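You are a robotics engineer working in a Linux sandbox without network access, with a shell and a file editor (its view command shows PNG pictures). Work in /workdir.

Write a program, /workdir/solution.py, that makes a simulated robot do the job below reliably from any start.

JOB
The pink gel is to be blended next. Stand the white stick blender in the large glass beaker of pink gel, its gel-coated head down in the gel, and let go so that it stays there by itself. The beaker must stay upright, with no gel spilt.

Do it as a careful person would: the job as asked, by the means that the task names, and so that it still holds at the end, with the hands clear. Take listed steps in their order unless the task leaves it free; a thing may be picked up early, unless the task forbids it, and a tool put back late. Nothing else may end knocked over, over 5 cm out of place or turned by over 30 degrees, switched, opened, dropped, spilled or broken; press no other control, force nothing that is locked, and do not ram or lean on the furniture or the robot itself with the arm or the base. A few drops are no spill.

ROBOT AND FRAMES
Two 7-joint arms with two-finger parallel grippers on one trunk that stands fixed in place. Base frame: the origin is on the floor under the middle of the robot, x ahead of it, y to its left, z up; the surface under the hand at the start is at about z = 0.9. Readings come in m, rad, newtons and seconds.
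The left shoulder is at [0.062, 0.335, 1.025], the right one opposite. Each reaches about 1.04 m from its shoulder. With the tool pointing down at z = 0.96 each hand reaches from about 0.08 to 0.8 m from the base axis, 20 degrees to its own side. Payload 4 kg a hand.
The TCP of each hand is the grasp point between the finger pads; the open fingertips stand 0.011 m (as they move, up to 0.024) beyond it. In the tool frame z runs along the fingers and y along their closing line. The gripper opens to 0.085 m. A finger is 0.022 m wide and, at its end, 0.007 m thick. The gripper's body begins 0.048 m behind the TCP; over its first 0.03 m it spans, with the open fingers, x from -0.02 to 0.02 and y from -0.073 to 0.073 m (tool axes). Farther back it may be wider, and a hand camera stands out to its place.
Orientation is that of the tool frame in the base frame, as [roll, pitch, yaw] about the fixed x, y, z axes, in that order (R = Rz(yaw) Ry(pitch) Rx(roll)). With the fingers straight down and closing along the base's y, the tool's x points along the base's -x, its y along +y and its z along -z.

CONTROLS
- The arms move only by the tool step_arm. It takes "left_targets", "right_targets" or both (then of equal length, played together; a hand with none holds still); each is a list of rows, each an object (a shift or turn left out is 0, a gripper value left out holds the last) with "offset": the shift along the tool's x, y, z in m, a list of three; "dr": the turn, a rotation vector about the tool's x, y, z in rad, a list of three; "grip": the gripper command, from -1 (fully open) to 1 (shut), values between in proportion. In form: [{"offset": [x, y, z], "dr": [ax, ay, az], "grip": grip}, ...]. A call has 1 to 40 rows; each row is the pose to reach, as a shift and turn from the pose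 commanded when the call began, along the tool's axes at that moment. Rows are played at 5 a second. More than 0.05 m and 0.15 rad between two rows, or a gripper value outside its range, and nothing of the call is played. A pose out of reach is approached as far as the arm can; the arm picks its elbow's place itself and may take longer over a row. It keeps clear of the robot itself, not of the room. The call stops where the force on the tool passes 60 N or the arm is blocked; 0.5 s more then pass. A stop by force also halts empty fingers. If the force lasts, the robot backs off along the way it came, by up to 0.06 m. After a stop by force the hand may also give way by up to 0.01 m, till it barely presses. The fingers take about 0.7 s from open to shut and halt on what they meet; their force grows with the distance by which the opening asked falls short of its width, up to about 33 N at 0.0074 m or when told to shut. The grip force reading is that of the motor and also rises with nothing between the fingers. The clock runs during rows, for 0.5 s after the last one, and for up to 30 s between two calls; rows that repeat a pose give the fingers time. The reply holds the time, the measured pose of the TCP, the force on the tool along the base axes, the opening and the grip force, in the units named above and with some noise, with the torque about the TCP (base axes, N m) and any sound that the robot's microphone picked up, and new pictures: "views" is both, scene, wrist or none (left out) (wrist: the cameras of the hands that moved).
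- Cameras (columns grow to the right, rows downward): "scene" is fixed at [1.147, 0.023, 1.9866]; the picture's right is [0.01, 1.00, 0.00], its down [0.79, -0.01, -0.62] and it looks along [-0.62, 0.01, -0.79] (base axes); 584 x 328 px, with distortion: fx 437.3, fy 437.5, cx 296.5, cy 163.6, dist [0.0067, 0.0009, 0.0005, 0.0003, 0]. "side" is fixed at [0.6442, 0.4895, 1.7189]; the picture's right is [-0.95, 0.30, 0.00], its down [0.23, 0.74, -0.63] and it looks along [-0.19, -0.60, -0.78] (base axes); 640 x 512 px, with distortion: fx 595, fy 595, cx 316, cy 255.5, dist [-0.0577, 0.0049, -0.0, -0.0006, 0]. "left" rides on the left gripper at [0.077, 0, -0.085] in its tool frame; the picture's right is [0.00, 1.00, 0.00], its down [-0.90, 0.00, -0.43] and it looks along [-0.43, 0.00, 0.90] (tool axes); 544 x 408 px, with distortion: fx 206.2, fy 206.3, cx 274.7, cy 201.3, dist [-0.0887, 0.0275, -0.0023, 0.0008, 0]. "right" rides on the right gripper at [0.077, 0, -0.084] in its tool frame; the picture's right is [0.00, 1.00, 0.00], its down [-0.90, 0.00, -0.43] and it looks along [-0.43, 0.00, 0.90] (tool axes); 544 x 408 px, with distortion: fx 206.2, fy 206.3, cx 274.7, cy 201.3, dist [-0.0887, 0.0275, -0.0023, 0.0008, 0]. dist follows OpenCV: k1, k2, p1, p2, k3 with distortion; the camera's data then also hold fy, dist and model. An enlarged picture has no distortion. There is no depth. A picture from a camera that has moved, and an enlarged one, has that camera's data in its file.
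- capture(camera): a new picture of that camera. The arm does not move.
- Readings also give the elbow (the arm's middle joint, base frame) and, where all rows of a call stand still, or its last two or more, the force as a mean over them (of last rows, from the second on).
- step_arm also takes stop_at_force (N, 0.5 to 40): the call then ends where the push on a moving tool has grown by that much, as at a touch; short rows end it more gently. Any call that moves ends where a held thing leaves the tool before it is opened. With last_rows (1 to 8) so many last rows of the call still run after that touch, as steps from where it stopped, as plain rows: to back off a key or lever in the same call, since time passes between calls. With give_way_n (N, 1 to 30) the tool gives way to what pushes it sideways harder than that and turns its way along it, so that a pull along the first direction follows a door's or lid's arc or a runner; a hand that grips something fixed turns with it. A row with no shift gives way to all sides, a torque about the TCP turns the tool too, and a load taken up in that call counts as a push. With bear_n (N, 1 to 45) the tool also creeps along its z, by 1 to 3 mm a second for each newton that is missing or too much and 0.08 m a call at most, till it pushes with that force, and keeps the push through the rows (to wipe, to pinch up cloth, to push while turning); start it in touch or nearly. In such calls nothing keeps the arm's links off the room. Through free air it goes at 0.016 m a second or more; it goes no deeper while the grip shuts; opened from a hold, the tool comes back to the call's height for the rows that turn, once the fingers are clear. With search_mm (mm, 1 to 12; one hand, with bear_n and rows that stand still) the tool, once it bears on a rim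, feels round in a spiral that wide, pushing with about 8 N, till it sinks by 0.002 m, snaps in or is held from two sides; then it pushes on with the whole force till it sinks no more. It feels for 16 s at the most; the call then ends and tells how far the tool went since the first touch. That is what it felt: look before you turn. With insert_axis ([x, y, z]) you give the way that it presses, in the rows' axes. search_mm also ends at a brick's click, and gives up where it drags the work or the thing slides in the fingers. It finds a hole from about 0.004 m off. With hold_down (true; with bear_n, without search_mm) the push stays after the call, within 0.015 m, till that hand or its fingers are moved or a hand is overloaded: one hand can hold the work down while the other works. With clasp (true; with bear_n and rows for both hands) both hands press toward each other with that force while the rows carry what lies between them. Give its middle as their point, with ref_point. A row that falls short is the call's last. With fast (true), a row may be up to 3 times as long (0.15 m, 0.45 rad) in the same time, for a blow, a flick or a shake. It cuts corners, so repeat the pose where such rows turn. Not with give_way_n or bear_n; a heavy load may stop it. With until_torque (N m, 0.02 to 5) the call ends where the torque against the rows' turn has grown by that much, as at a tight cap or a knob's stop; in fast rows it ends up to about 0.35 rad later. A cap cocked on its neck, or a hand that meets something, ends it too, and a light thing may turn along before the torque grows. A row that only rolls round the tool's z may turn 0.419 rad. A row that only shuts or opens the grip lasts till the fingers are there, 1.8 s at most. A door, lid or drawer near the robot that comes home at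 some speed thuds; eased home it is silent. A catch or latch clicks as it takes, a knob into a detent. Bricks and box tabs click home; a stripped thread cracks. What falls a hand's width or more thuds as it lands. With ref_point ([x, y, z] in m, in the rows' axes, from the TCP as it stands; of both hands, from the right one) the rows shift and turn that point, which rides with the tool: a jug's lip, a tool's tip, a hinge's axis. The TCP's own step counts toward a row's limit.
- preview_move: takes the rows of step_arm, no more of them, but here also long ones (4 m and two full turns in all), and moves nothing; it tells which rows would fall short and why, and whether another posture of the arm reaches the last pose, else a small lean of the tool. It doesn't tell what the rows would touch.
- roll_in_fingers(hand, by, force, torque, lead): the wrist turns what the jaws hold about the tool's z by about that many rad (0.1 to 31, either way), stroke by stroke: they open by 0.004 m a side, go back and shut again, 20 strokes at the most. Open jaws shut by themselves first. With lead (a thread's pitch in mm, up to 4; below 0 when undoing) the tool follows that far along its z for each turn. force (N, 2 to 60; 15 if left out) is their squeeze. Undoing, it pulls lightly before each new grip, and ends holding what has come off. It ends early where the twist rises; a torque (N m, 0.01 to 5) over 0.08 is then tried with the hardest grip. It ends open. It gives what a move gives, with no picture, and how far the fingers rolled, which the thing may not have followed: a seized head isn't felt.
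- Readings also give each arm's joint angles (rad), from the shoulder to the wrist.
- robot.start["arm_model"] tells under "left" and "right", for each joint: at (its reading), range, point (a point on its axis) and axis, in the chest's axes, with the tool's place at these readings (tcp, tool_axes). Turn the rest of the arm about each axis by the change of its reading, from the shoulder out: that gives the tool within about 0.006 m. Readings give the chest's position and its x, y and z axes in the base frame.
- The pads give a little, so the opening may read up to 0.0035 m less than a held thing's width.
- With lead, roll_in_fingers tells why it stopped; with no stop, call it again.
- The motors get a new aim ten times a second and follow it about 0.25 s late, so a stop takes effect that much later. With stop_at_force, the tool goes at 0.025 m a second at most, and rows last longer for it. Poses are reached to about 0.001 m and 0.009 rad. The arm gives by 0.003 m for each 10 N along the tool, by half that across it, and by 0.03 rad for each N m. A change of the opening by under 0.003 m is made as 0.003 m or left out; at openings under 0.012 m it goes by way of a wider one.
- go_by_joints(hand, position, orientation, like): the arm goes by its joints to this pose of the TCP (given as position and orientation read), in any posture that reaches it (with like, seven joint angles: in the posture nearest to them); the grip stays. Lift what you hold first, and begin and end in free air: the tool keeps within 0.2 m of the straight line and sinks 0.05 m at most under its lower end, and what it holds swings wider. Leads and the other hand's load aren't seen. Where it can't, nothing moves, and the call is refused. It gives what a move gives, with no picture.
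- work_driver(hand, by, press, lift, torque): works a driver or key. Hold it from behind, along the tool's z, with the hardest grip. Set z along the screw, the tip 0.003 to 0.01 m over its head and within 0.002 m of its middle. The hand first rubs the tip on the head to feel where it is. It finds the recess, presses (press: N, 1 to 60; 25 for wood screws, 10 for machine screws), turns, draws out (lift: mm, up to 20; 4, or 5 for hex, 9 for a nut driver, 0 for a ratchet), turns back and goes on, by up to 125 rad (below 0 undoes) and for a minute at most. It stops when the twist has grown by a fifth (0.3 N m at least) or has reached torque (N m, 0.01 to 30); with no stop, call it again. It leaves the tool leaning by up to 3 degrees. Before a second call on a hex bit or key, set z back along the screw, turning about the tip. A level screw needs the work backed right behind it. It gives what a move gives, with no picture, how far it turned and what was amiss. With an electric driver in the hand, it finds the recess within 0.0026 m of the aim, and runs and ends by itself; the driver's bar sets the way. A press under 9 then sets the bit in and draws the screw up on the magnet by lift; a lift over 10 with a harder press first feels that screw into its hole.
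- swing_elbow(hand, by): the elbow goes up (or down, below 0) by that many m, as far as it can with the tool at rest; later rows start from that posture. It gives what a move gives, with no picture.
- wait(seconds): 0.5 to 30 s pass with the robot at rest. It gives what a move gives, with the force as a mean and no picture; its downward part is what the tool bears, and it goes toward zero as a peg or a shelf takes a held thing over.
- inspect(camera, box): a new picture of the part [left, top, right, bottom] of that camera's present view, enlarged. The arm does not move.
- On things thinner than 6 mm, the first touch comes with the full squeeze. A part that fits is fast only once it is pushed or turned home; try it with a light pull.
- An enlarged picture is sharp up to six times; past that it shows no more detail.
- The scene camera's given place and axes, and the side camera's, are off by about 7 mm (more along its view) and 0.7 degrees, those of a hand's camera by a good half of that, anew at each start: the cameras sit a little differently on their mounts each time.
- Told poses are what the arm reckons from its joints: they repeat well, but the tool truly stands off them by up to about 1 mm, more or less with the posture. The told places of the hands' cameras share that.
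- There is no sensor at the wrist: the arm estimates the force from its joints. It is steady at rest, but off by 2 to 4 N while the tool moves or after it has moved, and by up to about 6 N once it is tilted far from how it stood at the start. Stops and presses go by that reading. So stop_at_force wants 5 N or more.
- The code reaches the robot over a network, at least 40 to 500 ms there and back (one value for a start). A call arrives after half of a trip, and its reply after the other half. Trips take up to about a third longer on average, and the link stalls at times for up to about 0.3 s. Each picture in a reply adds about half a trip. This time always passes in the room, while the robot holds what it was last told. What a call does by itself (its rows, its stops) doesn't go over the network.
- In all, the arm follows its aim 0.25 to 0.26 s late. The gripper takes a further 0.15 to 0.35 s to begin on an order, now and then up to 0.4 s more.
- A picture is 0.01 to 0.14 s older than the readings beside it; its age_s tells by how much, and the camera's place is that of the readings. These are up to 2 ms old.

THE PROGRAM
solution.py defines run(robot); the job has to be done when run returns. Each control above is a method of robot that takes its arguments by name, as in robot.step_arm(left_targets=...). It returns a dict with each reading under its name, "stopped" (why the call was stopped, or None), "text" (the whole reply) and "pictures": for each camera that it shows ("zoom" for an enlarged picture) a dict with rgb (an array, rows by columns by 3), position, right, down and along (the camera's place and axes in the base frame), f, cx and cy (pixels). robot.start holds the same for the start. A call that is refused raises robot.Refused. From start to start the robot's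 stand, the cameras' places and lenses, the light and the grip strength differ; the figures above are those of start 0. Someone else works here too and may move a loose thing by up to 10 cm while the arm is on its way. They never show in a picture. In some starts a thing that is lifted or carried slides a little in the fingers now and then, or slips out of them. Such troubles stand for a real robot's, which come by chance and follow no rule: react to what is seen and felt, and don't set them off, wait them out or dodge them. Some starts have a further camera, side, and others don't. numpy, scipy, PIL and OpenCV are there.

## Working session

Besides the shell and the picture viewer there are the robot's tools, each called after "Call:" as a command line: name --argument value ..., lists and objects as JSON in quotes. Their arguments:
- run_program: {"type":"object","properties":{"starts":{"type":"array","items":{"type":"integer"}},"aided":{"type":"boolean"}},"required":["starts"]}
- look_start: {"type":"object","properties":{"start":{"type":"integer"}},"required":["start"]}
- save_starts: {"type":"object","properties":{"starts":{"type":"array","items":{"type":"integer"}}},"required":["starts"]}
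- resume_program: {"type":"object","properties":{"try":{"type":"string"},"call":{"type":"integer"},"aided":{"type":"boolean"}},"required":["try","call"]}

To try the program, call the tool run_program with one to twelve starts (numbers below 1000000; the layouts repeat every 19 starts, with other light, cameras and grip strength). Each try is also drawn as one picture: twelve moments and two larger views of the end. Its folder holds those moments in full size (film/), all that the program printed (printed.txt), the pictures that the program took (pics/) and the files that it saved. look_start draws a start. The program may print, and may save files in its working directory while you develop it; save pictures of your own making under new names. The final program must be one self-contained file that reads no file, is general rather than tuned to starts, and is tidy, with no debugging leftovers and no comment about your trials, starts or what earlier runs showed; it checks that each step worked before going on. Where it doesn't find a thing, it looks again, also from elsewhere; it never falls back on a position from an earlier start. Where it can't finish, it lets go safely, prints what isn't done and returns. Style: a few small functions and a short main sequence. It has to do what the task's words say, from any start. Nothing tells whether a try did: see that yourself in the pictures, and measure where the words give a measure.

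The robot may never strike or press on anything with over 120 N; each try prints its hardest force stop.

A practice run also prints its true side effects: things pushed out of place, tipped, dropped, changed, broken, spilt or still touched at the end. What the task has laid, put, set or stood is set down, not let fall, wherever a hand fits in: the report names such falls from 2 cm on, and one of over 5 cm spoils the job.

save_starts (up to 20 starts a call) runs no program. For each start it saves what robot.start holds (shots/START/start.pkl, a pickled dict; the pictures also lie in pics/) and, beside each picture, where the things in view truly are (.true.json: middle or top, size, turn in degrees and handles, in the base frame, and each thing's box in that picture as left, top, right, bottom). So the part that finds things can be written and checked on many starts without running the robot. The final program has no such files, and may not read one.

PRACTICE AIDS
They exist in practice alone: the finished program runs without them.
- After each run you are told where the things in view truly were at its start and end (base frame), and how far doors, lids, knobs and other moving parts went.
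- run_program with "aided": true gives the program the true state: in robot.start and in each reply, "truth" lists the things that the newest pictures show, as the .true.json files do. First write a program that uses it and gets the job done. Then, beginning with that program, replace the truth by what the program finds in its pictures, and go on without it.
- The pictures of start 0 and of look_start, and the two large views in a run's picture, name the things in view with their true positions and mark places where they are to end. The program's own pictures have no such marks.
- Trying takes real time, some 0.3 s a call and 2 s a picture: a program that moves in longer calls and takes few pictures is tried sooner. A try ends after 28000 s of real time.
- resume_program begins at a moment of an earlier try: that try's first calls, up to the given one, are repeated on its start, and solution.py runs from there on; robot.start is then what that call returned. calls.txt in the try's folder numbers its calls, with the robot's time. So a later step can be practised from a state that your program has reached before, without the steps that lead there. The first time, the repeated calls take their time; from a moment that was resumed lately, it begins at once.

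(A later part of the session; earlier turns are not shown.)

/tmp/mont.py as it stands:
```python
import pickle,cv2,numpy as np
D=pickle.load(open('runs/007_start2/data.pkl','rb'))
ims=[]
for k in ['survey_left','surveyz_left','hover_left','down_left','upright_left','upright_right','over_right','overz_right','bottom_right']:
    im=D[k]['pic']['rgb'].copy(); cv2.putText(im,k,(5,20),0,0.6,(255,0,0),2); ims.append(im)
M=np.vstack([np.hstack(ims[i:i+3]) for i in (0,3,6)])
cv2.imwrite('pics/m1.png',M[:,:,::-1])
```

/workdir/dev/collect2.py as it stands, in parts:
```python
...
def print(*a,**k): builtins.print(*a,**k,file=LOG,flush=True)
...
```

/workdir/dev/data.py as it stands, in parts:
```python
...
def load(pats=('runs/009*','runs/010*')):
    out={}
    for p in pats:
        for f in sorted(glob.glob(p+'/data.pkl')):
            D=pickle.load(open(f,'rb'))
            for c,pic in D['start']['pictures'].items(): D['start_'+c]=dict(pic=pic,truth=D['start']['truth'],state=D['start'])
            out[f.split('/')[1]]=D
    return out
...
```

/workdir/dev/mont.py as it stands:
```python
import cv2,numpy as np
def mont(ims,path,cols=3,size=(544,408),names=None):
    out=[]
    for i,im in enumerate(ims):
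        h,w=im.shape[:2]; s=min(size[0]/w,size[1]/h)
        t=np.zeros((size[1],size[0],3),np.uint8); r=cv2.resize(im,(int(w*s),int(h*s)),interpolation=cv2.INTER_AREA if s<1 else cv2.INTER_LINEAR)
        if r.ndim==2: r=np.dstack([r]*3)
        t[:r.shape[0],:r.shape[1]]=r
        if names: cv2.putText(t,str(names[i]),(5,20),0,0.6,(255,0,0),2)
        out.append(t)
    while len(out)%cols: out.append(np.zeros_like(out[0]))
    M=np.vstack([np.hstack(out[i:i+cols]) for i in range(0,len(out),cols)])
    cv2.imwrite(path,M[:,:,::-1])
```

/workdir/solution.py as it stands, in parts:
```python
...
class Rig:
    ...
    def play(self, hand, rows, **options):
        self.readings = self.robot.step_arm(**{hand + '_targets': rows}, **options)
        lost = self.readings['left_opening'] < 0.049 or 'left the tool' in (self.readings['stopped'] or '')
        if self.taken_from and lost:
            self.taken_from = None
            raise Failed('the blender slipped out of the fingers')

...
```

View /workdir/pics/m1.png

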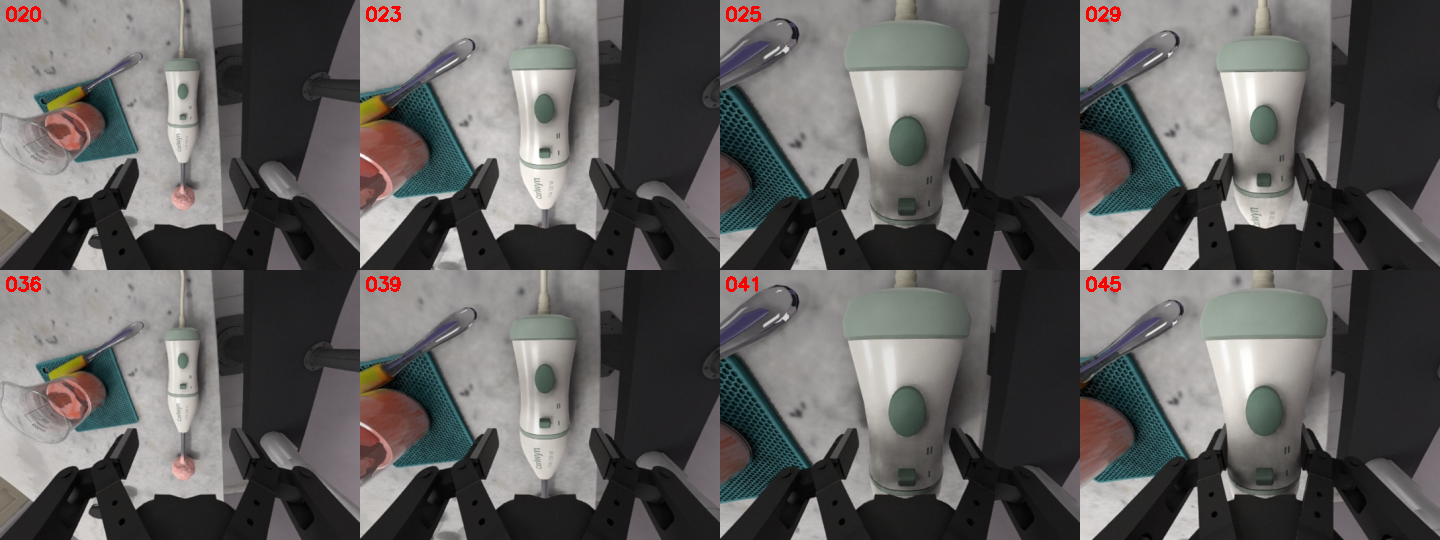

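Call:
run_program --starts '[1007,1008,1009,1010,1011,1012]'

```text
start 1007: the program ran to its end; ended at 76 s after 44 calls; force stops 0; side effects: none; picture: runs/022_start1007/film.png
truly, at the start (base frame, m): stick blender middle [0.444, 0.084, 0.931], turned 171.0 degrees; large glass beaker middle [0.65, -0.006, 0.97], turned 90.0 degrees; blender run button middle [0.426, -0.032, 0.96], slid to -0.0 (shut 0.0, open 0.003); blender speed switch middle [0.433, 0.011, 0.961], slid to 0.0 (shut 0.0, open 0.013); silicone spatula middle [0.607, -0.071, 0.912], turned 16.0 degrees
truly, at the end (base frame, m): stick blender middle [0.658, -0.003, 1.09], turned -150.0 degrees; large glass beaker middle [0.65, -0.006, 0.97], turned 90.0 degrees; blender speed switch middle [0.643, 0.023, 1.165], slid to -0.0 (shut 0.0, open 0.013); blender run button middle [0.643, 0.022, 1.208], slid to -0.0 (shut 0.0, open 0.003); silicone mat middle [0.655, 0.014, 0.903], turned 92.0 degrees; silicone spatula middle [0.607, -0.071, 0.912], turned 16.0 degrees; cream jar lid middle [0.785, 0.3, 0.949], turned 100.0 degrees; cream jar middle [0.785, 0.3, 0.926], turned 100.0 degrees; cream jar lid middle [0.71, 0.395, 0.949], turned 160.0 degrees; cream jar middle [0.71, 0.395, 0.926], turned 160.0 degrees; blender cord middle [0.615, -0.371, 1.052]; cream jar lid middle [0.805, 0.425, 0.949], turned 120.0 degrees
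truly, parts that move: blender run button slides from 0 (shut) to 3 (open) mm: -0 at the start, -0 to -0 on the way, -0 at the end; blender speed switch slides from 0 (shut) to 13 (open) mm: 0 at the start, 0 to 0 on the way, -0 at the end; digital scale tare button slides from 0 (shut) to 2 (open) mm: -0 at the start, -0 to -0 on the way, -0 at the end
Done: the blender stands in the gel.

start 1008: the program ran to its end; ended at 77 s after 44 calls; force stops 0; side effects: none; picture: runs/022_start1008/film.png
truly, at the start (base frame, m): stick blender middle [0.394, 0.084, 0.931], turned 171.0 degrees; large glass beaker middle [0.6, -0.006, 0.97], turned 90.0 degrees; blender run button middle [0.376, -0.032, 0.96], slid to -0.0 (shut 0.0, open 0.003); blender speed switch middle [0.383, 0.011, 0.961], slid to 0.0 (shut 0.0, open 0.013); beater disc middle [0.42, 0.251, 0.931], turned to -0.0 degrees (shut 0.0, open 360.0); silicone spatula middle [0.557, -0.071, 0.912], turned 16.0 degrees; silicone mat middle [0.605, 0.014, 0.903], turned 92.0 degrees
truly, at the end (base frame, m): stick blender middle [0.599, -0.001, 1.09], turned -152.0 degrees; large glass beaker middle [0.6, -0.006, 0.97], turned 90.0 degrees; blender speed switch middle [0.585, 0.025, 1.165], slid to -0.0 (shut 0.0, open 0.013); blender run button middle [0.585, 0.024, 1.208], slid to -0.0 (shut 0.0, open 0.003); beater disc middle [0.599, -0.001, 0.922], turned to 0.0 degrees (shut 0.0, open 360.0); silicone mat middle [0.605, 0.014, 0.903], turned 92.0 degrees; silicone spatula middle [0.557, -0.071, 0.912], turned 16.0 degrees; cream jar lid middle [0.735, 0.3, 0.949], turned 100.0 degrees; cream jar middle [0.735, 0.3, 0.926], turned 100.0 degrees; cream jar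 lid middle [0.66, 0.395, 0.949], turned 160.0 degrees; blender cord middle [0.56, -0.371, 1.052]; cream jar middle [0.66, 0.395, 0.926], turned 160.0 degrees; cream jar lid middle [0.755, 0.425, 0.949], turned 120.0 degrees
truly, parts that move: blender run button slides from 0 (shut) to 3 (open) mm: -0 at the start, -0 to -0 on the way, -0 at the end; blender speed switch slides from 0 (shut) to 13 (open) mm: 0 at the start, 0 to 0 on the way, -0 at the end; beater disc turns from 0 (shut) to 360 (open) degrees: -0 at the start, -0 to -0 on the way, 0 at the end; digital scale tare button slides from 0 (shut) to 2 (open) mm: -0 at the start, -0 to -0 on the way, -0 at the end
Done: the blender stands in the gel.

start 1009: the program ran to its end; ended at 85 s after 44 calls; force stops 0; side effects: none; picture: runs/022_start1009/film.png
truly, at the start (base frame, m): stick blender middle [0.394, 0.034, 0.931], turned 171.0 degrees; large glass beaker middle [0.6, -0.056, 0.97], turned 90.0 degrees; blender run button middle [0.376, -0.082, 0.96], slid to -0.0 (shut 0.0, open 0.003); blender speed switch middle [0.383, -0.039, 0.961], slid to 0.0 (shut 0.0, open 0.013); silicone spatula middle [0.557, -0.121, 0.912], turned 16.0 degrees; silicone mat middle [0.605, -0.036, 0.903], turned 92.0 degrees
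truly, at the end (base frame, m): stick blender middle [0.601, -0.052, 1.09], turned -150.0 degrees; large glass beaker middle [0.6, -0.056, 0.97], turned 90.0 degrees; blender speed switch middle [0.586, -0.026, 1.165], slid to -0.0 (shut 0.0, open 0.013); blender run button middle [0.587, -0.027, 1.208], slid to -0.0 (shut 0.0, open 0.003); silicone mat middle [0.605, -0.036, 0.903], turned 92.0 degrees; silicone spatula middle [0.557, -0.121, 0.912], turned 16.0 degrees; cream jar lid middle [0.735, 0.25, 0.949], turned 100.0 degrees; cream jar middle [0.735, 0.25, 0.926], turned 100.0 degrees; cream jar lid middle [0.66, 0.345, 0.949], turned 160.0 degrees; blender cord middle [0.561, -0.421, 1.052]; cream jar middle [0.66, 0.345, 0.926], turned 160.0 degrees; cream jar lid middle [0.755, 0.375, 0.949], turned 120.0 degrees
truly, parts that move: blender run button slides from 0 (shut) to 3 (open) mm: -0 at the start, -0 to -0 on the way, -0 at the end; blender speed switch slides from 0 (shut) to 13 (open) mm: 0 at the start, 0 to 0 on the way, -0 at the end; digital scale tare button slides from 0 (shut) to 2 (open) mm: -0 at the start, -0 to -0 on the way, -0 at the end
Done: the blender stands in the gel.

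start 1010: the program ran to its end; ended at 87 s after 44 calls; force stops 0; side effects: none; picture: runs/022_start1010/film.png
truly, at the start (base frame, m): stick blender middle [0.444, 0.084, 0.931], turned 171.0 degrees; large glass beaker middle [0.65, -0.006, 0.97], turned 90.0 degrees; blender run button middle [0.426, -0.032, 0.96], slid to -0.0 (shut 0.0, open 0.003); blender speed switch middle [0.433, 0.011, 0.961], slid to 0.0 (shut 0.0, open 0.013); beater disc middle [0.47, 0.251, 0.931], turned to -0.0 degrees (shut 0.0, open 360.0); silicone spatula middle [0.607, -0.071, 0.912], turned 16.0 degrees
truly, at the end (base frame, m): stick blender middle [0.652, 0.003, 1.09], turned -151.0 degrees; large glass beaker middle [0.65, -0.006, 0.97], turned 90.0 degrees; blender speed switch middle [0.638, 0.029, 1.165], slid to -0.0 (shut 0.0, open 0.013); blender run button middle [0.638, 0.028, 1.208], slid to -0.0 (shut 0.0, open 0.003); beater disc middle [0.653, 0.003, 0.922], turned to 0.0 degrees (shut 0.0, open 360.0); silicone mat middle [0.655, 0.014, 0.903], turned 92.0 degrees; silicone spatula middle [0.607, -0.071, 0.912], turned 16.0 degrees; cream jar lid middle [0.785, 0.3, 0.949], turned 100.0 degrees; cream jar middle [0.785, 0.3, 0.926], turned 100.0 degrees; cream jar lid middle [0.71, 0.395, 0.949], turned 160.0 degrees; cream jar middle [0.71, 0.395, 0.926], turned 160.0 degrees; blender cord middle [0.612, -0.368, 1.052]; cream jar lid middle [0.805, 0.425, 0.949], turned 120.0 degrees
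truly, parts that move: blender run button slides from 0 (shut) to 3 (open) mm: -0 at the start, -0 to -0 on the way, -0 at the end; blender speed switch slides from 0 (shut) to 13 (open) mm: 0 at the start, 0 to 0 on the way, -0 at the end; beater disc turns from 0 (shut) to 360 (open) degrees: -0 at the start, -0 to -0 on the way, 0 at the end; digital scale tare button slides from 0 (shut) to 2 (open) mm: -0 at the start, -0 to -0 on the way, -0 at the end
Done: the blender stands in the gel.

start 1011: the program ran to its end; ended at 82 s after 44 calls; force stops 0; side effects: none; picture: runs/022_start1011/film.png
truly, at the start (base frame, m): stick blender middle [0.394, 0.084, 0.931], turned 171.0 degrees; large glass beaker middle [0.6, -0.006, 0.97], turned 90.0 degrees; blender run button middle [0.376, -0.032, 0.96], slid to -0.0 (shut 0.0, open 0.003); blender speed switch middle [0.383, 0.011, 0.961], slid to 0.0 (shut 0.0, open 0.013); silicone spatula middle [0.557, -0.071, 0.912], turned 16.0 degrees
truly, at the end (base frame, m): stick blender middle [0.601, 0.004, 1.09], turned -150.0 degrees; large glass beaker middle [0.6, -0.006, 0.97], turned 90.0 degrees; blender speed switch middle [0.586, 0.03, 1.165], slid to -0.0 (shut 0.0, open 0.013); blender run button middle [0.587, 0.029, 1.208], slid to -0.0 (shut 0.0, open 0.003); silicone mat middle [0.605, 0.014, 0.903], turned 92.0 degrees; silicone spatula middle [0.557, -0.071, 0.912], turned 16.0 degrees; cream jar lid middle [0.735, 0.3, 0.949], turned 100.0 degrees; cream jar middle [0.735, 0.3, 0.926], turned 100.0 degrees; cream jar lid middle [0.66, 0.395, 0.949], turned 160.0 degrees; blender cord middle [0.561, -0.368, 1.053]; cream jar middle [0.66, 0.395, 0.926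], turned 160.0 degrees; cream jar lid middle [0.755, 0.425, 0.949], turned 120.0 degrees
truly, parts that move: blender run button slides from 0 (shut) to 3 (open) mm: -0 at the start, -0 to -0 on the way, -0 at the end; blender speed switch slides from 0 (shut) to 13 (open) mm: 0 at the start, 0 to 0 on the way, -0 at the end; digital scale tare button slides from 0 (shut) to 2 (open) mm: -0 at the start, -0 to -0 on the way, -0 at the end
Done: the blender stands in the gel.

start 1012: the program ran to its end; ended at 127 s after 78 calls; force stops 0; side effects: none; picture: runs/022_start1012/film.png
truly, at the start (base frame, m): stick blender middle [0.394, 0.034, 0.931], turned 171.0 degrees; large glass beaker middle [0.6, -0.056, 0.97], turned 90.0 degrees; blender run button middle [0.376, -0.082, 0.96], slid to -0.0 (shut 0.0, open 0.003); blender speed switch middle [0.383, -0.039, 0.961], slid to 0.0 (shut 0.0, open 0.013); silicone spatula middle [0.557, -0.121, 0.912], turned 16.0 degrees; silicone mat middle [0.605, -0.036, 0.903], turned 92.0 degrees
truly, at the end (base frame, m): stick blender middle [0.602, -0.05, 1.09], turned -150.0 degrees; large glass beaker middle [0.6, -0.056, 0.97], turned 90.0 degrees; blender speed switch middle [0.587, -0.024, 1.165], slid to -0.0 (shut 0.0, open 0.013); blender run button middle [0.588, -0.025, 1.208], slid to -0.0 (shut 0.0, open 0.003); silicone mat middle [0.605, -0.036, 0.903], turned 92.0 degrees; silicone spatula middle [0.557, -0.121, 0.912], turned 16.0 degrees; cream jar lid middle [0.735, 0.25, 0.949], turned 100.0 degrees; cream jar middle [0.735, 0.25, 0.926], turned 100.0 degrees; cream jar lid middle [0.66, 0.345, 0.949], turned 160.0 degrees; cream jar middle [0.66, 0.345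, 0.926], turned 160.0 degrees; blender cord middle [0.561, -0.42, 1.053]; cream jar lid middle [0.755, 0.375, 0.949], turned 120.0 degrees
truly, parts that move: blender run button slides from 0 (shut) to 3 (open) mm: -0 at the start, -0 to -0 on the way, -0 at the end; blender speed switch slides from 0 (shut) to 13 (open) mm: 0 at the start, 0 to 0 on the way, -0 at the end; digital scale tare button slides from 0 (shut) to 2 (open) mm: -0 at the start, -0 to -0 on the way, -0 at the end
Setback: the blender slipped out of the fingers.
Done: the blender stands in the gel.
```

```bash
cd /workdir && python3 - <<'EOF'
import sys,glob; sys.path.insert(0,'/workdir/dev')
from mont import *
fs=[f for f in sorted(glob.glob('/workdir/runs/022_start1012/pics/*left*.png'))][7:19]
mont([cv2.imread(f)[:,:,::-1] for f in fs],'/workdir/pics/m1.png',cols=6,size=(260,195),names=[f.split('/')[-1][:3] for f in fs])
ds=sorted(glob.glob('/workdir/runs/02[12]_*'))
mont([cv2.imread(sorted(glob.glob(d+'/film/*.png'))[-1])[:,:,::-1] for d in ds],'/workdir/pics/m2.png',cols=4,size=(390,260),names=[d[-4:] for d in ds])
EOF
```

```text
(no output)
```

View /workdir/pics/m1.png

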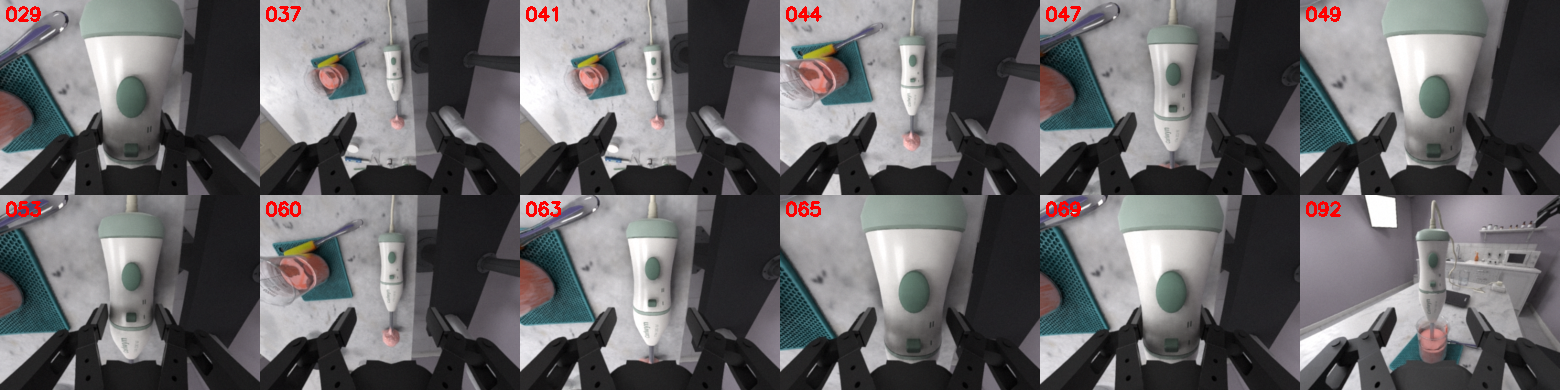

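View /workdir/pics/m2.png

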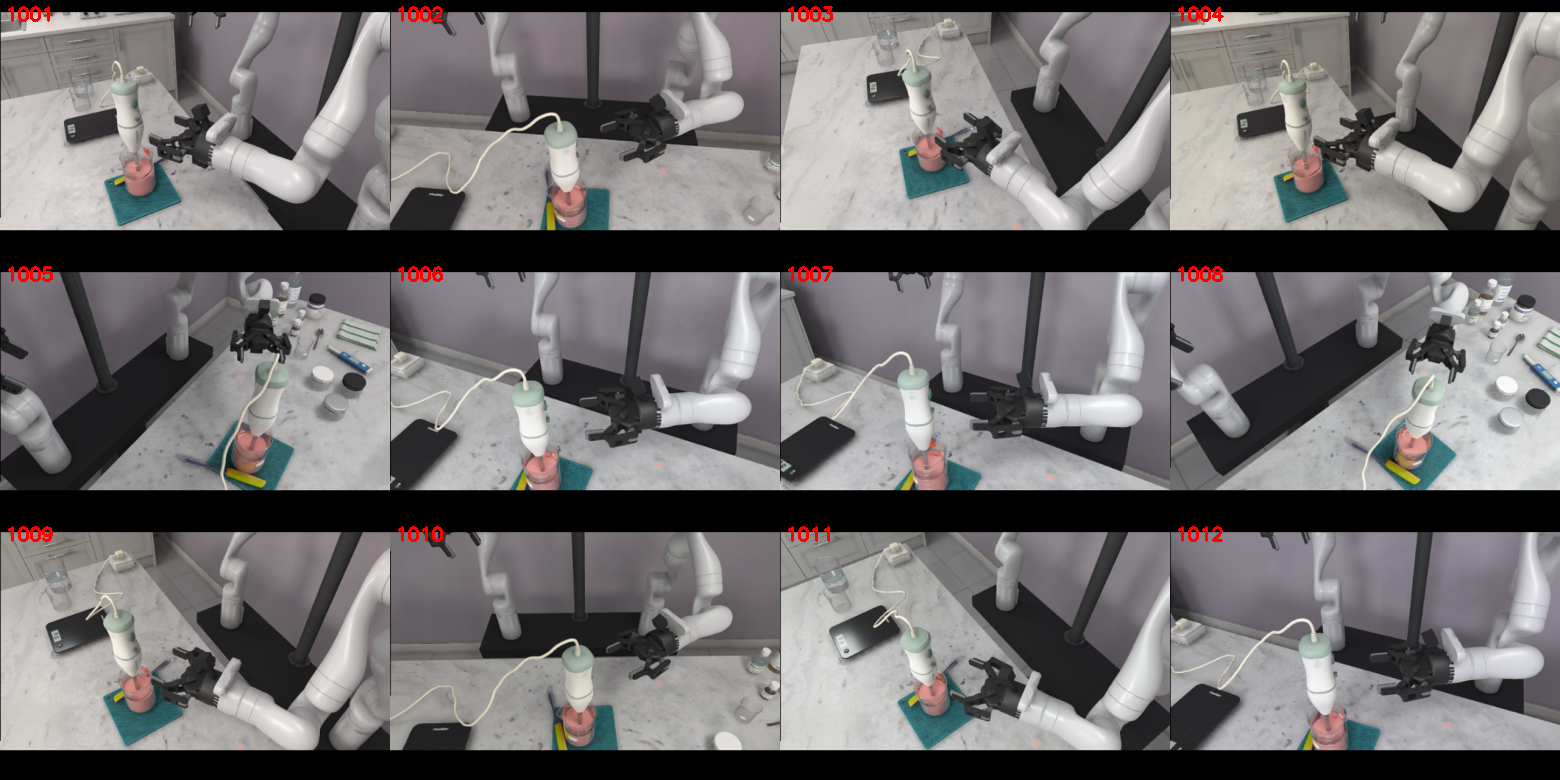

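Call:
run_program --starts '[52013,73114,9015,310016,448017,61018,777019,888020]'

```text
start 52013: the program ran to its end; ended at 82 s after 44 calls; force stops 0; side effects: none; picture: runs/023_start52013/film.png
truly, at the start (base frame, m): stick blender middle [0.394, 0.084, 0.931], turned 171.0 degrees; large glass beaker middle [0.6, -0.006, 0.97], turned 90.0 degrees; blender run button middle [0.376, -0.032, 0.96], slid to -0.0 (shut 0.0, open 0.003); blender speed switch middle [0.383, 0.011, 0.961], slid to 0.0 (shut 0.0, open 0.013); beater disc middle [0.42, 0.251, 0.931], turned to -0.0 degrees (shut 0.0, open 360.0); silicone spatula middle [0.557, -0.071, 0.912], turned 16.0 degrees; silicone mat middle [0.605, 0.014, 0.903], turned 92.0 degrees
truly, at the end (base frame, m): stick blender middle [0.601, 0.0, 1.09], turned -151.0 degrees; large glass beaker middle [0.6, -0.006, 0.97], turned 90.0 degrees; blender speed switch middle [0.586, 0.026, 1.165], slid to -0.0 (shut 0.0, open 0.013); blender run button middle [0.587, 0.025, 1.208], slid to -0.0 (shut 0.0, open 0.003); silicone mat middle [0.605, 0.014, 0.903], turned 92.0 degrees; silicone spatula middle [0.557, -0.071, 0.912], turned 16.0 degrees; cream jar lid middle [0.735, 0.3, 0.949], turned 100.0 degrees; cream jar middle [0.735, 0.3, 0.926], turned 100.0 degrees; cream jar lid middle [0.66, 0.395, 0.949], turned 160.0 degrees; blender cord middle [0.561, -0.37, 1.052]; cream jar middle [0.66, 0.395, 0.926], turned 160.0 degrees; cream jar lid middle [0.755, 0.425, 0.949], turned 120.0 degrees
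truly, parts that move: blender run button slides from 0 (shut) to 3 (open) mm: -0 at the start, -0 to -0 on the way, -0 at the end; blender speed switch slides from 0 (shut) to 13 (open) mm: 0 at the start, 0 to 0 on the way, -0 at the end; beater disc turns from 0 (shut) to 360 (open) degrees: -0 at the start, -0 to -0 on the way, -0 at the end; digital scale tare button slides from 0 (shut) to 2 (open) mm: -0 at the start, -0 to -0 on the way, -0 at the end
Done: the blender stands in the gel.

start 73114: the program ran to its end; ended at 76 s after 44 calls; force stops 0; side effects: none; picture: runs/023_start73114/film.png
truly, at the start (base frame, m): stick blender middle [0.394, 0.034, 0.931], turned 171.0 degrees; large glass beaker middle [0.6, -0.056, 0.97], turned 90.0 degrees; blender run button middle [0.376, -0.082, 0.96], slid to -0.0 (shut 0.0, open 0.003); blender speed switch middle [0.383, -0.039, 0.961], slid to 0.0 (shut 0.0, open 0.013); silicone spatula middle [0.557, -0.121, 0.912], turned 16.0 degrees; silicone mat middle [0.605, -0.036, 0.903], turned 92.0 degrees
truly, at the end (base frame, m): stick blender middle [0.601, -0.05, 1.09], turned -151.0 degrees; large glass beaker middle [0.6, -0.056, 0.97], turned 90.0 degrees; blender speed switch middle [0.587, -0.024, 1.165], slid to -0.0 (shut 0.0, open 0.013); blender run button middle [0.587, -0.025, 1.208], slid to -0.0 (shut 0.0, open 0.003); silicone mat middle [0.605, -0.036, 0.903], turned 92.0 degrees; silicone spatula middle [0.557, -0.121, 0.912], turned 16.0 degrees; cream jar lid middle [0.735, 0.25, 0.949], turned 100.0 degrees; cream jar middle [0.735, 0.25, 0.926], turned 100.0 degrees; cream jar lid middle [0.66, 0.345, 0.949], turned 160.0 degrees; cream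 jar middle [0.66, 0.345, 0.926], turned 160.0 degrees; blender cord middle [0.561, -0.42, 1.052]; cream jar lid middle [0.755, 0.375, 0.949], turned 120.0 degrees
truly, parts that move: blender run button slides from 0 (shut) to 3 (open) mm: -0 at the start, -0 to -0 on the way, -0 at the end; blender speed switch slides from 0 (shut) to 13 (open) mm: 0 at the start, 0 to 0 on the way, -0 at the end; digital scale tare button slides from 0 (shut) to 2 (open) mm: -0 at the start, -0 to -0 on the way, -0 at the end
Done: the blender stands in the gel.

start 9015: the program ran to its end; ended at 92 s after 44 calls; force stops 0; side effects: none; picture: runs/023_start9015/film.png
truly, at the start (base frame, m): stick blender middle [0.444, 0.084, 0.931], turned 171.0 degrees; large glass beaker middle [0.65, -0.006, 0.97], turned 90.0 degrees; blender run button middle [0.426, -0.032, 0.96], slid to -0.0 (shut 0.0, open 0.003); blender speed switch middle [0.433, 0.011, 0.961], slid to 0.0 (shut 0.0, open 0.013); silicone spatula middle [0.607, -0.071, 0.912], turned 16.0 degrees
truly, at the end (base frame, m): stick blender middle [0.648, 0.002, 1.09], turned -151.0 degrees; large glass beaker middle [0.65, -0.006, 0.97], turned 90.0 degrees; blender speed switch middle [0.633, 0.028, 1.165], slid to -0.0 (shut 0.0, open 0.013); blender run button middle [0.634, 0.027, 1.208], slid to -0.0 (shut 0.0, open 0.003); silicone mat middle [0.655, 0.014, 0.903], turned 92.0 degrees; silicone spatula middle [0.607, -0.071, 0.912], turned 16.0 degrees; cream jar lid middle [0.785, 0.3, 0.949], turned 100.0 degrees; cream jar middle [0.785, 0.3, 0.926], turned 100.0 degrees; cream jar lid middle [0.71, 0.395, 0.949], turned 160.0 degrees; cream jar middle [0.71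, 0.395, 0.926], turned 160.0 degrees; blender cord middle [0.609, -0.369, 1.052]; cream jar lid middle [0.805, 0.425, 0.949], turned 120.0 degrees
truly, parts that move: blender run button slides from 0 (shut) to 3 (open) mm: -0 at the start, -0 to -0 on the way, -0 at the end; blender speed switch slides from 0 (shut) to 13 (open) mm: 0 at the start, 0 to 0 on the way, -0 at the end; digital scale tare button slides from 0 (shut) to 2 (open) mm: -0 at the start, -0 to -0 on the way, -0 at the end
Done: the blender stands in the gel.

start 310016: the program ran to its end; ended at 83 s after 56 calls; force stops 0; side effects: none; picture: runs/023_start310016/film.png
truly, at the start (base frame, m): stick blender middle [0.394, 0.084, 0.931], turned 171.0 degrees; large glass beaker middle [0.6, -0.006, 0.97], turned 90.0 degrees; blender run button middle [0.376, -0.032, 0.96], slid to -0.0 (shut 0.0, open 0.003); blender speed switch middle [0.383, 0.011, 0.961], slid to 0.0 (shut 0.0, open 0.013); silicone spatula middle [0.557, -0.071, 0.912], turned 16.0 degrees; silicone mat middle [0.605, 0.014, 0.903], turned 92.0 degrees
truly, at the end (base frame, m): stick blender middle [0.604, 0.003, 1.09], turned -150.0 degrees; large glass beaker middle [0.6, -0.006, 0.97], turned 90.0 degrees; blender run button middle [0.59, 0.028, 1.208], slid to -0.0 (shut 0.0, open 0.003); blender speed switch middle [0.589, 0.029, 1.165], slid to -0.0 (shut 0.0, open 0.013); silicone mat middle [0.605, 0.014, 0.903], turned 92.0 degrees; silicone spatula middle [0.557, -0.071, 0.912], turned 16.0 degrees; blender cord middle [0.561, -0.368, 1.051]; cream jar lid middle [0.735, 0.3, 0.949], turned 100.0 degrees; cream jar middle [0.735, 0.3, 0.926], turned 100.0 degrees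; cream jar lid middle [0.66, 0.395, 0.949], turned 160.0 degrees; cream jar middle [0.66, 0.395, 0.926], turned 160.0 degrees
truly, parts that move: blender run button slides from 0 (shut) to 3 (open) mm: -0 at the start, -0 to -0 on the way, -0 at the end; blender speed switch slides from 0 (shut) to 13 (open) mm: 0 at the start, 0 to 0 on the way, -0 at the end; digital scale tare button slides from 0 (shut) to 2 (open) mm: -0 at the start, -0 to -0 on the way, -0 at the end
Done: the blender stands in the gel.

start 448017: the program ran to its end; ended at 128 s after 65 calls; force stops 0; side effects: none; picture: runs/023_start448017/film.png
truly, at the start (base frame, m): stick blender middle [0.394, 0.084, 0.931], turned 171.0 degrees; large glass beaker middle [0.6, -0.006, 0.97], turned 90.0 degrees; blender run button middle [0.376, -0.032, 0.96], slid to -0.0 (shut 0.0, open 0.003); blender speed switch middle [0.383, 0.011, 0.961], slid to 0.0 (shut 0.0, open 0.013); beater disc middle [0.42, 0.251, 0.931], turned to -0.0 degrees (shut 0.0, open 360.0); silicone spatula middle [0.557, -0.071, 0.912], turned 16.0 degrees; silicone mat middle [0.605, 0.014, 0.903], turned 92.0 degrees
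truly, at the end (base frame, m): stick blender middle [0.598, 0.0, 1.09], turned -151.0 degrees; large glass beaker middle [0.6, -0.006, 0.97], turned 90.0 degrees; blender speed switch middle [0.583, 0.026, 1.165], slid to -0.0 (shut 0.0, open 0.013); blender run button middle [0.584, 0.025, 1.208], slid to -0.0 (shut 0.0, open 0.003); beater disc middle [0.598, 0.0, 0.922], turned to -0.1 degrees (shut 0.0, open 360.0); silicone mat middle [0.605, 0.014, 0.903], turned 92.0 degrees; silicone spatula middle [0.557, -0.071, 0.912], turned 16.0 degrees; cream jar lid middle [0.735, 0.3, 0.949], turned 100.0 degrees; cream jar middle [0.735, 0.3, 0.926], turned 100.0 degrees; cream jar lid middle [0.66, 0.395, 0.949], turned 160.0 degrees; blender cord middle [0.56, -0.37, 1.052]; cream jar middle [0.66, 0.395, 0.926], turned 160.0 degrees; cream jar lid middle [0.755, 0.425, 0.949], turned 120.0 degrees
truly, parts that move: blender run button slides from 0 (shut) to 3 (open) mm: -0 at the start, -0 to -0 on the way, -0 at the end; blender speed switch slides from 0 (shut) to 13 (open) mm: 0 at the start, 0 to 0 on the way, -0 at the end; beater disc turns from 0 (shut) to 360 (open) degrees: -0 at the start, -0.2 to -0 on the way, -0.1 at the end; digital scale tare button slides from 0 (shut) to 2 (open) mm: -0 at the start, -0 to -0 on the way, -0 at the end
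Setback: the blender slipped out of the fingers.
Done: the blender stands in the gel.

start 61018: the program ran to its end; ended at 89 s after 44 calls; force stops 0; side effects: none; picture: runs/023_start61018/film.png
truly, at the start (base frame, m): stick blender middle [0.444, 0.084, 0.931], turned 171.0 degrees; large glass beaker middle [0.65, -0.006, 0.97], turned 90.0 degrees; blender run button middle [0.426, -0.032, 0.96], slid to -0.0 (shut 0.0, open 0.003); blender speed switch middle [0.433, 0.011, 0.961], slid to 0.0 (shut 0.0, open 0.013); beater disc middle [0.47, 0.251, 0.931], turned to -0.0 degrees (shut 0.0, open 360.0); silicone spatula middle [0.607, -0.071, 0.912], turned 16.0 degrees; silicone mat middle [0.655, 0.014, 0.903], turned 92.0 degrees
truly, at the end (base frame, m): stick blender middle [0.654, 0.0, 1.09], turned -151.0 degrees; large glass beaker middle [0.65, -0.006, 0.97], turned 90.0 degrees; blender speed switch middle [0.639, 0.026, 1.165], slid to -0.0 (shut 0.0, open 0.013); blender run button middle [0.64, 0.025, 1.208], slid to -0.0 (shut 0.0, open 0.003); beater disc middle [0.654, 0.001, 0.922], turned to -0.0 degrees (shut 0.0, open 360.0); silicone mat middle [0.655, 0.014, 0.903], turned 92.0 degrees; silicone spatula middle [0.607, -0.071, 0.912], turned 16.0 degrees; cream jar lid middle [0.785, 0.3, 0.949], turned 100.0 degrees; cream jar middle [0.785, 0.3, 0.926], turned 100.0 degrees; cream jar lid middle [0.71, 0.395, 0.949], turned 160.0 degrees; cream jar middle [0.71, 0.395, 0.926], turned 160.0 degrees; blender cord middle [0.613, -0.37, 1.052]; cream jar lid middle [0.805, 0.425, 0.949], turned 120.0 degrees
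truly, parts that move: blender run button slides from 0 (shut) to 3 (open) mm: -0 at the start, -0 to -0 on the way, -0 at the end; blender speed switch slides from 0 (shut) to 13 (open) mm: 0 at the start, 0 to 0 on the way, -0 at the end; beater disc turns from 0 (shut) to 360 (open) degrees: -0 at the start, -0 to -0 on the way, -0 at the end; digital scale tare button slides from 0 (shut) to 2 (open) mm: -0 at the start, -0 to -0 on the way, -0 at the end
Done: the blender stands in the gel.

start 777019: the program ran to its end; ended at 82 s after 44 calls; force stops 0; side effects: none; picture: runs/023_start777019/film.png
truly, at the start (base frame, m): stick blender middle [0.394, 0.084, 0.931], turned 171.0 degrees; large glass beaker middle [0.6, -0.006, 0.97], turned 90.0 degrees; blender run button middle [0.376, -0.032, 0.96], slid to -0.0 (shut 0.0, open 0.003); blender speed switch middle [0.383, 0.011, 0.961], slid to 0.0 (shut 0.0, open 0.013); beater disc middle [0.42, 0.251, 0.931], turned to -0.0 degrees (shut 0.0, open 360.0); silicone spatula middle [0.557, -0.071, 0.912], turned 16.0 degrees; silicone mat middle [0.605, 0.014, 0.903], turned 92.0 degrees
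truly, at the end (base frame, m): stick blender middle [0.602, 0.002, 1.09], turned -151.0 degrees; large glass beaker middle [0.6, -0.006, 0.97], turned 90.0 degrees; blender speed switch middle [0.587, 0.029, 1.165], slid to -0.0 (shut 0.0, open 0.013); blender run button middle [0.587, 0.028, 1.208], slid to -0.0 (shut 0.0, open 0.003); beater disc middle [0.602, 0.003, 0.922], turned to 0.0 degrees (shut 0.0, open 360.0); silicone mat middle [0.605, 0.014, 0.903], turned 92.0 degrees; silicone spatula middle [0.557, -0.071, 0.912], turned 16.0 degrees; cream jar lid middle [0.735, 0.3, 0.949], turned 100.0 degrees; cream jar middle [0.735, 0.3, 0.926], turned 100.0 degrees; cream jar lid middle [0.66, 0.395, 0.949], turned 160.0 degrees; blender cord middle [0.561, -0.369, 1.053]; cream jar middle [0.66, 0.395, 0.926], turned 160.0 degrees; cream jar lid middle [0.755, 0.425, 0.949], turned 120.0 degrees
truly, parts that move: blender run button slides from 0 (shut) to 3 (open) mm: -0 at the start, -0 to -0 on the way, -0 at the end; blender speed switch slides from 0 (shut) to 13 (open) mm: 0 at the start, 0 to 0 on the way, -0 at the end; beater disc turns from 0 (shut) to 360 (open) degrees: -0 at the start, -0 to -0 on the way, 0 at the end; digital scale tare button slides from 0 (shut) to 2 (open) mm: -0 at the start, -0 to -0 on the way, -0 at the end
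Done: the blender stands in the gel.

start 888020: the program ran to its end; ended at 81 s after 44 calls; force stops 0; side effects: none; picture: runs/023_start888020/film.png
truly, at the start (base frame, m): stick blender middle [0.394, 0.034, 0.931], turned 171.0 degrees; large glass beaker middle [0.6, -0.056, 0.97], turned 90.0 degrees; blender run button middle [0.376, -0.082, 0.96], slid to -0.0 (shut 0.0, open 0.003); blender speed switch middle [0.383, -0.039, 0.961], slid to 0.0 (shut 0.0, open 0.013); silicone spatula middle [0.557, -0.121, 0.912], turned 16.0 degrees; silicone mat middle [0.605, -0.036, 0.903], turned 92.0 degrees
truly, at the end (base frame, m): stick blender middle [0.6, -0.053, 1.09], turned -152.0 degrees; large glass beaker middle [0.6, -0.056, 0.97], turned 90.0 degrees; blender speed switch middle [0.586, -0.026, 1.165], slid to -0.0 (shut 0.0, open 0.013); blender run button middle [0.586, -0.027, 1.208], slid to -0.0 (shut 0.0, open 0.003); silicone mat middle [0.605, -0.036, 0.903], turned 92.0 degrees; silicone spatula middle [0.557, -0.121, 0.912], turned 15.0 degrees; cream jar lid middle [0.735, 0.25, 0.949], turned 100.0 degrees; cream jar middle [0.735, 0.25, 0.926], turned 100.0 degrees; cream jar lid middle [0.66, 0.345, 0.949], turned 160.0 degrees; cream jar middle [0.66, 0.345, 0.926], turned 160.0 degrees; blender cord middle [0.56, -0.422, 1.052]; cream jar lid middle [0.755, 0.375, 0.949], turned 120.0 degrees
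truly, parts that move: blender run button slides from 0 (shut) to 3 (open) mm: -0 at the start, -0 to -0 on the way, -0 at the end; blender speed switch slides from 0 (shut) to 13 (open) mm: 0 at the start, 0 to 0 on the way, -0 at the end; digital scale tare button slides from 0 (shut) to 2 (open) mm: -0 at the start, -0 to -0 on the way, -0 at the end
Done: the blender stands in the gel.
```

```bash
cd /workdir && sed -n '14,60p' runs/023_start310016/calls.txt | sed 's/step_arm/m/;s/capture/c/' | tr '\n' ';'; echo; ls runs/023_start310016/pics | grep -v json | tr '\n' ' '; md5sum solution.py runs/02[123]_*/solution.py | cut -c1-32 | uniq -c; python3 - <<'EOF'
import sys,glob; sys.path.insert(0,'/workdir/dev')
from mont import *
fs=sorted(glob.glob('/workdir/runs/023_start310016/pics/*.png'))
fs=[f for f in fs if int(f.split('/')[-1][:3])>=19 and 'right' not in f][:12]
fs+=sorted(glob.glob('/workdir/runs/023_start448017/pics/*left*.png'))[7:13]
mont([cv2.imread(f)[:,:,::-1] for f in fs],'/workdir/pics/m1.png',cols=6,size=(260,260),names=[f.split('/')[-3][-3:]+' '+f.split('/')[-1][:-4] for f in fs])
EOF
```

```text
14 20.9 s m;15 27.2 s m;16 27.2 s c;17 33.2 s m;18 33.2 s c;19 36.4 s m;20 36.5 s c;21 39.0 s m;22 40.4 s m;23 40.4 s c;24 42.6 s m;25 44.8 s m;26 47.0 s m;27 50.2 s m;28 51.6 s m;29 51.7 s c;30 52.0 s inspect;31 54.6 s m;32 55.4 s m;33 55.5 s c;34 55.8 s inspect;35 58.4 s m;36 59.2 s m;37 59.2 s c;38 59.6 s inspect;39 61.4 s m;40 62.2 s m;41 62.3 s c;42 62.6 s inspect;43 69.2 s m;44 70.0 s m;45 70.0 s c;46 70.3 s inspect;47 72.0 s m;48 74.2 s m;49 75.0 s m;50 75.0 s c;51 75.2 s inspect;52 78.2 s m;53 81.1 s m;54 81.2 s c;55 81.3 s c;56 83.4 s m;
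000_left.png 000_right.png 000_scene.png 000_side.png 002_right.png 004_right.png 007_right.png 011_left.png 013_left.png 016_left.png 020_left.png 023_left.png 025_left.png 029_left.png 037_right.png 038_zoom.png 042_right.png 043_zoom.png 046_right.png 047_zoom.png 051_right.png 052_zoom.png 056_right.png 057_zoom.png 062_right.png 063_zoom.png 067_left.png 068_right.png      21 4283669039392b75961ca8a44902dc3b
```

View /workdir/pics/m1.png

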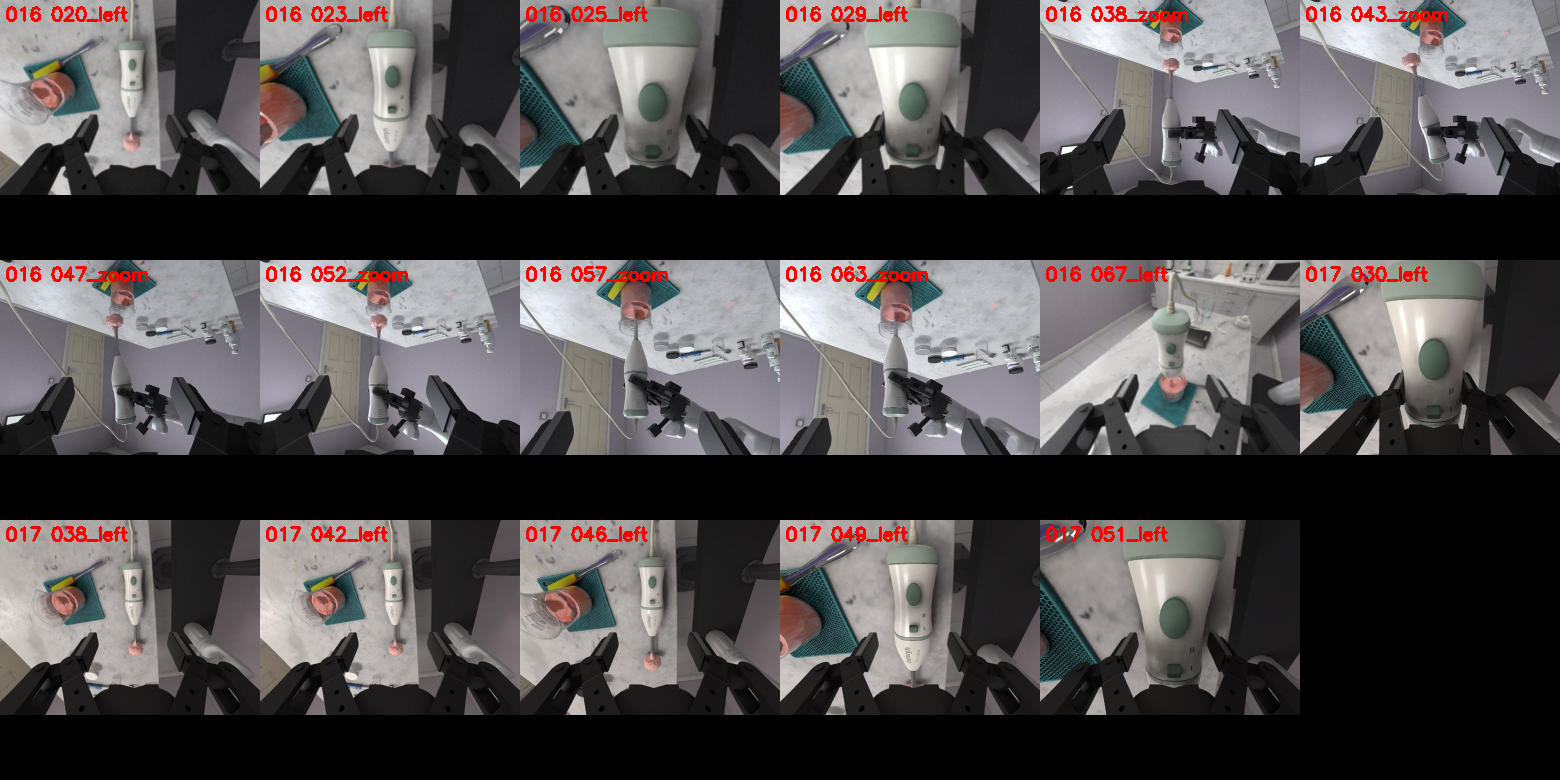

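```bash
cd /workdir && python3 - <<'EOF'
import json, glob, numpy as np
for d in sorted(glob.glob('runs/02[123]_*')):
    f = sorted(glob.glob(d+'/pics/*left*.json'))[-1]
    j = json.load(open(f))
    def find(o,k):
        if isinstance(o,dict):
            if k in o: return o[k]
            for v in o.values():
                r=find(v,k)
                if r is not None: return r
    al, dn, p = (np.array(find(j,k)) for k in ('along','down','position')) if find(j,'along') is not None else (None,)*3
    if al is None: print(j); break
    x = -0.43*al - 0.90*dn; z = 0.90*al - 0.43*dn
    tcp = p - 0.077*x + 0.085*z + 0.12*z
    print(d[9:], 'tilt %.0f  tcp z %.3f' % (np.degrees(np.arcsin(z[2])), tcp[2]))
EOF
```

```text
start1001 tilt -1  tcp z 1.170
start1002 tilt 1  tcp z 1.169
start1003 tilt 0  tcp z 1.160
start1004 tilt -1  tcp z 1.160
start1005 tilt 1  tcp z 1.172
start1006 tilt -0  tcp z 1.161
start1007 tilt 1  tcp z 1.166
start1008 tilt -0  tcp z 1.159
start1009 tilt -0  tcp z 1.161
start1010 tilt 0  tcp z 1.163
start1011 tilt -0  tcp z 1.161
start1012 tilt 1  tcp z 1.161
start310016 tilt -25  tcp z 1.173
start448017 tilt 1  tcp z 1.170
start52013 tilt 0  tcp z 1.162
start61018 tilt -0  tcp z 1.161
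start73114 tilt -0  tcp z 1.160
start777019 tilt 0  tcp z 1.161
start888020 tilt 1  tcp z 1.160
start9015 tilt 1  tcp z 1.166
```

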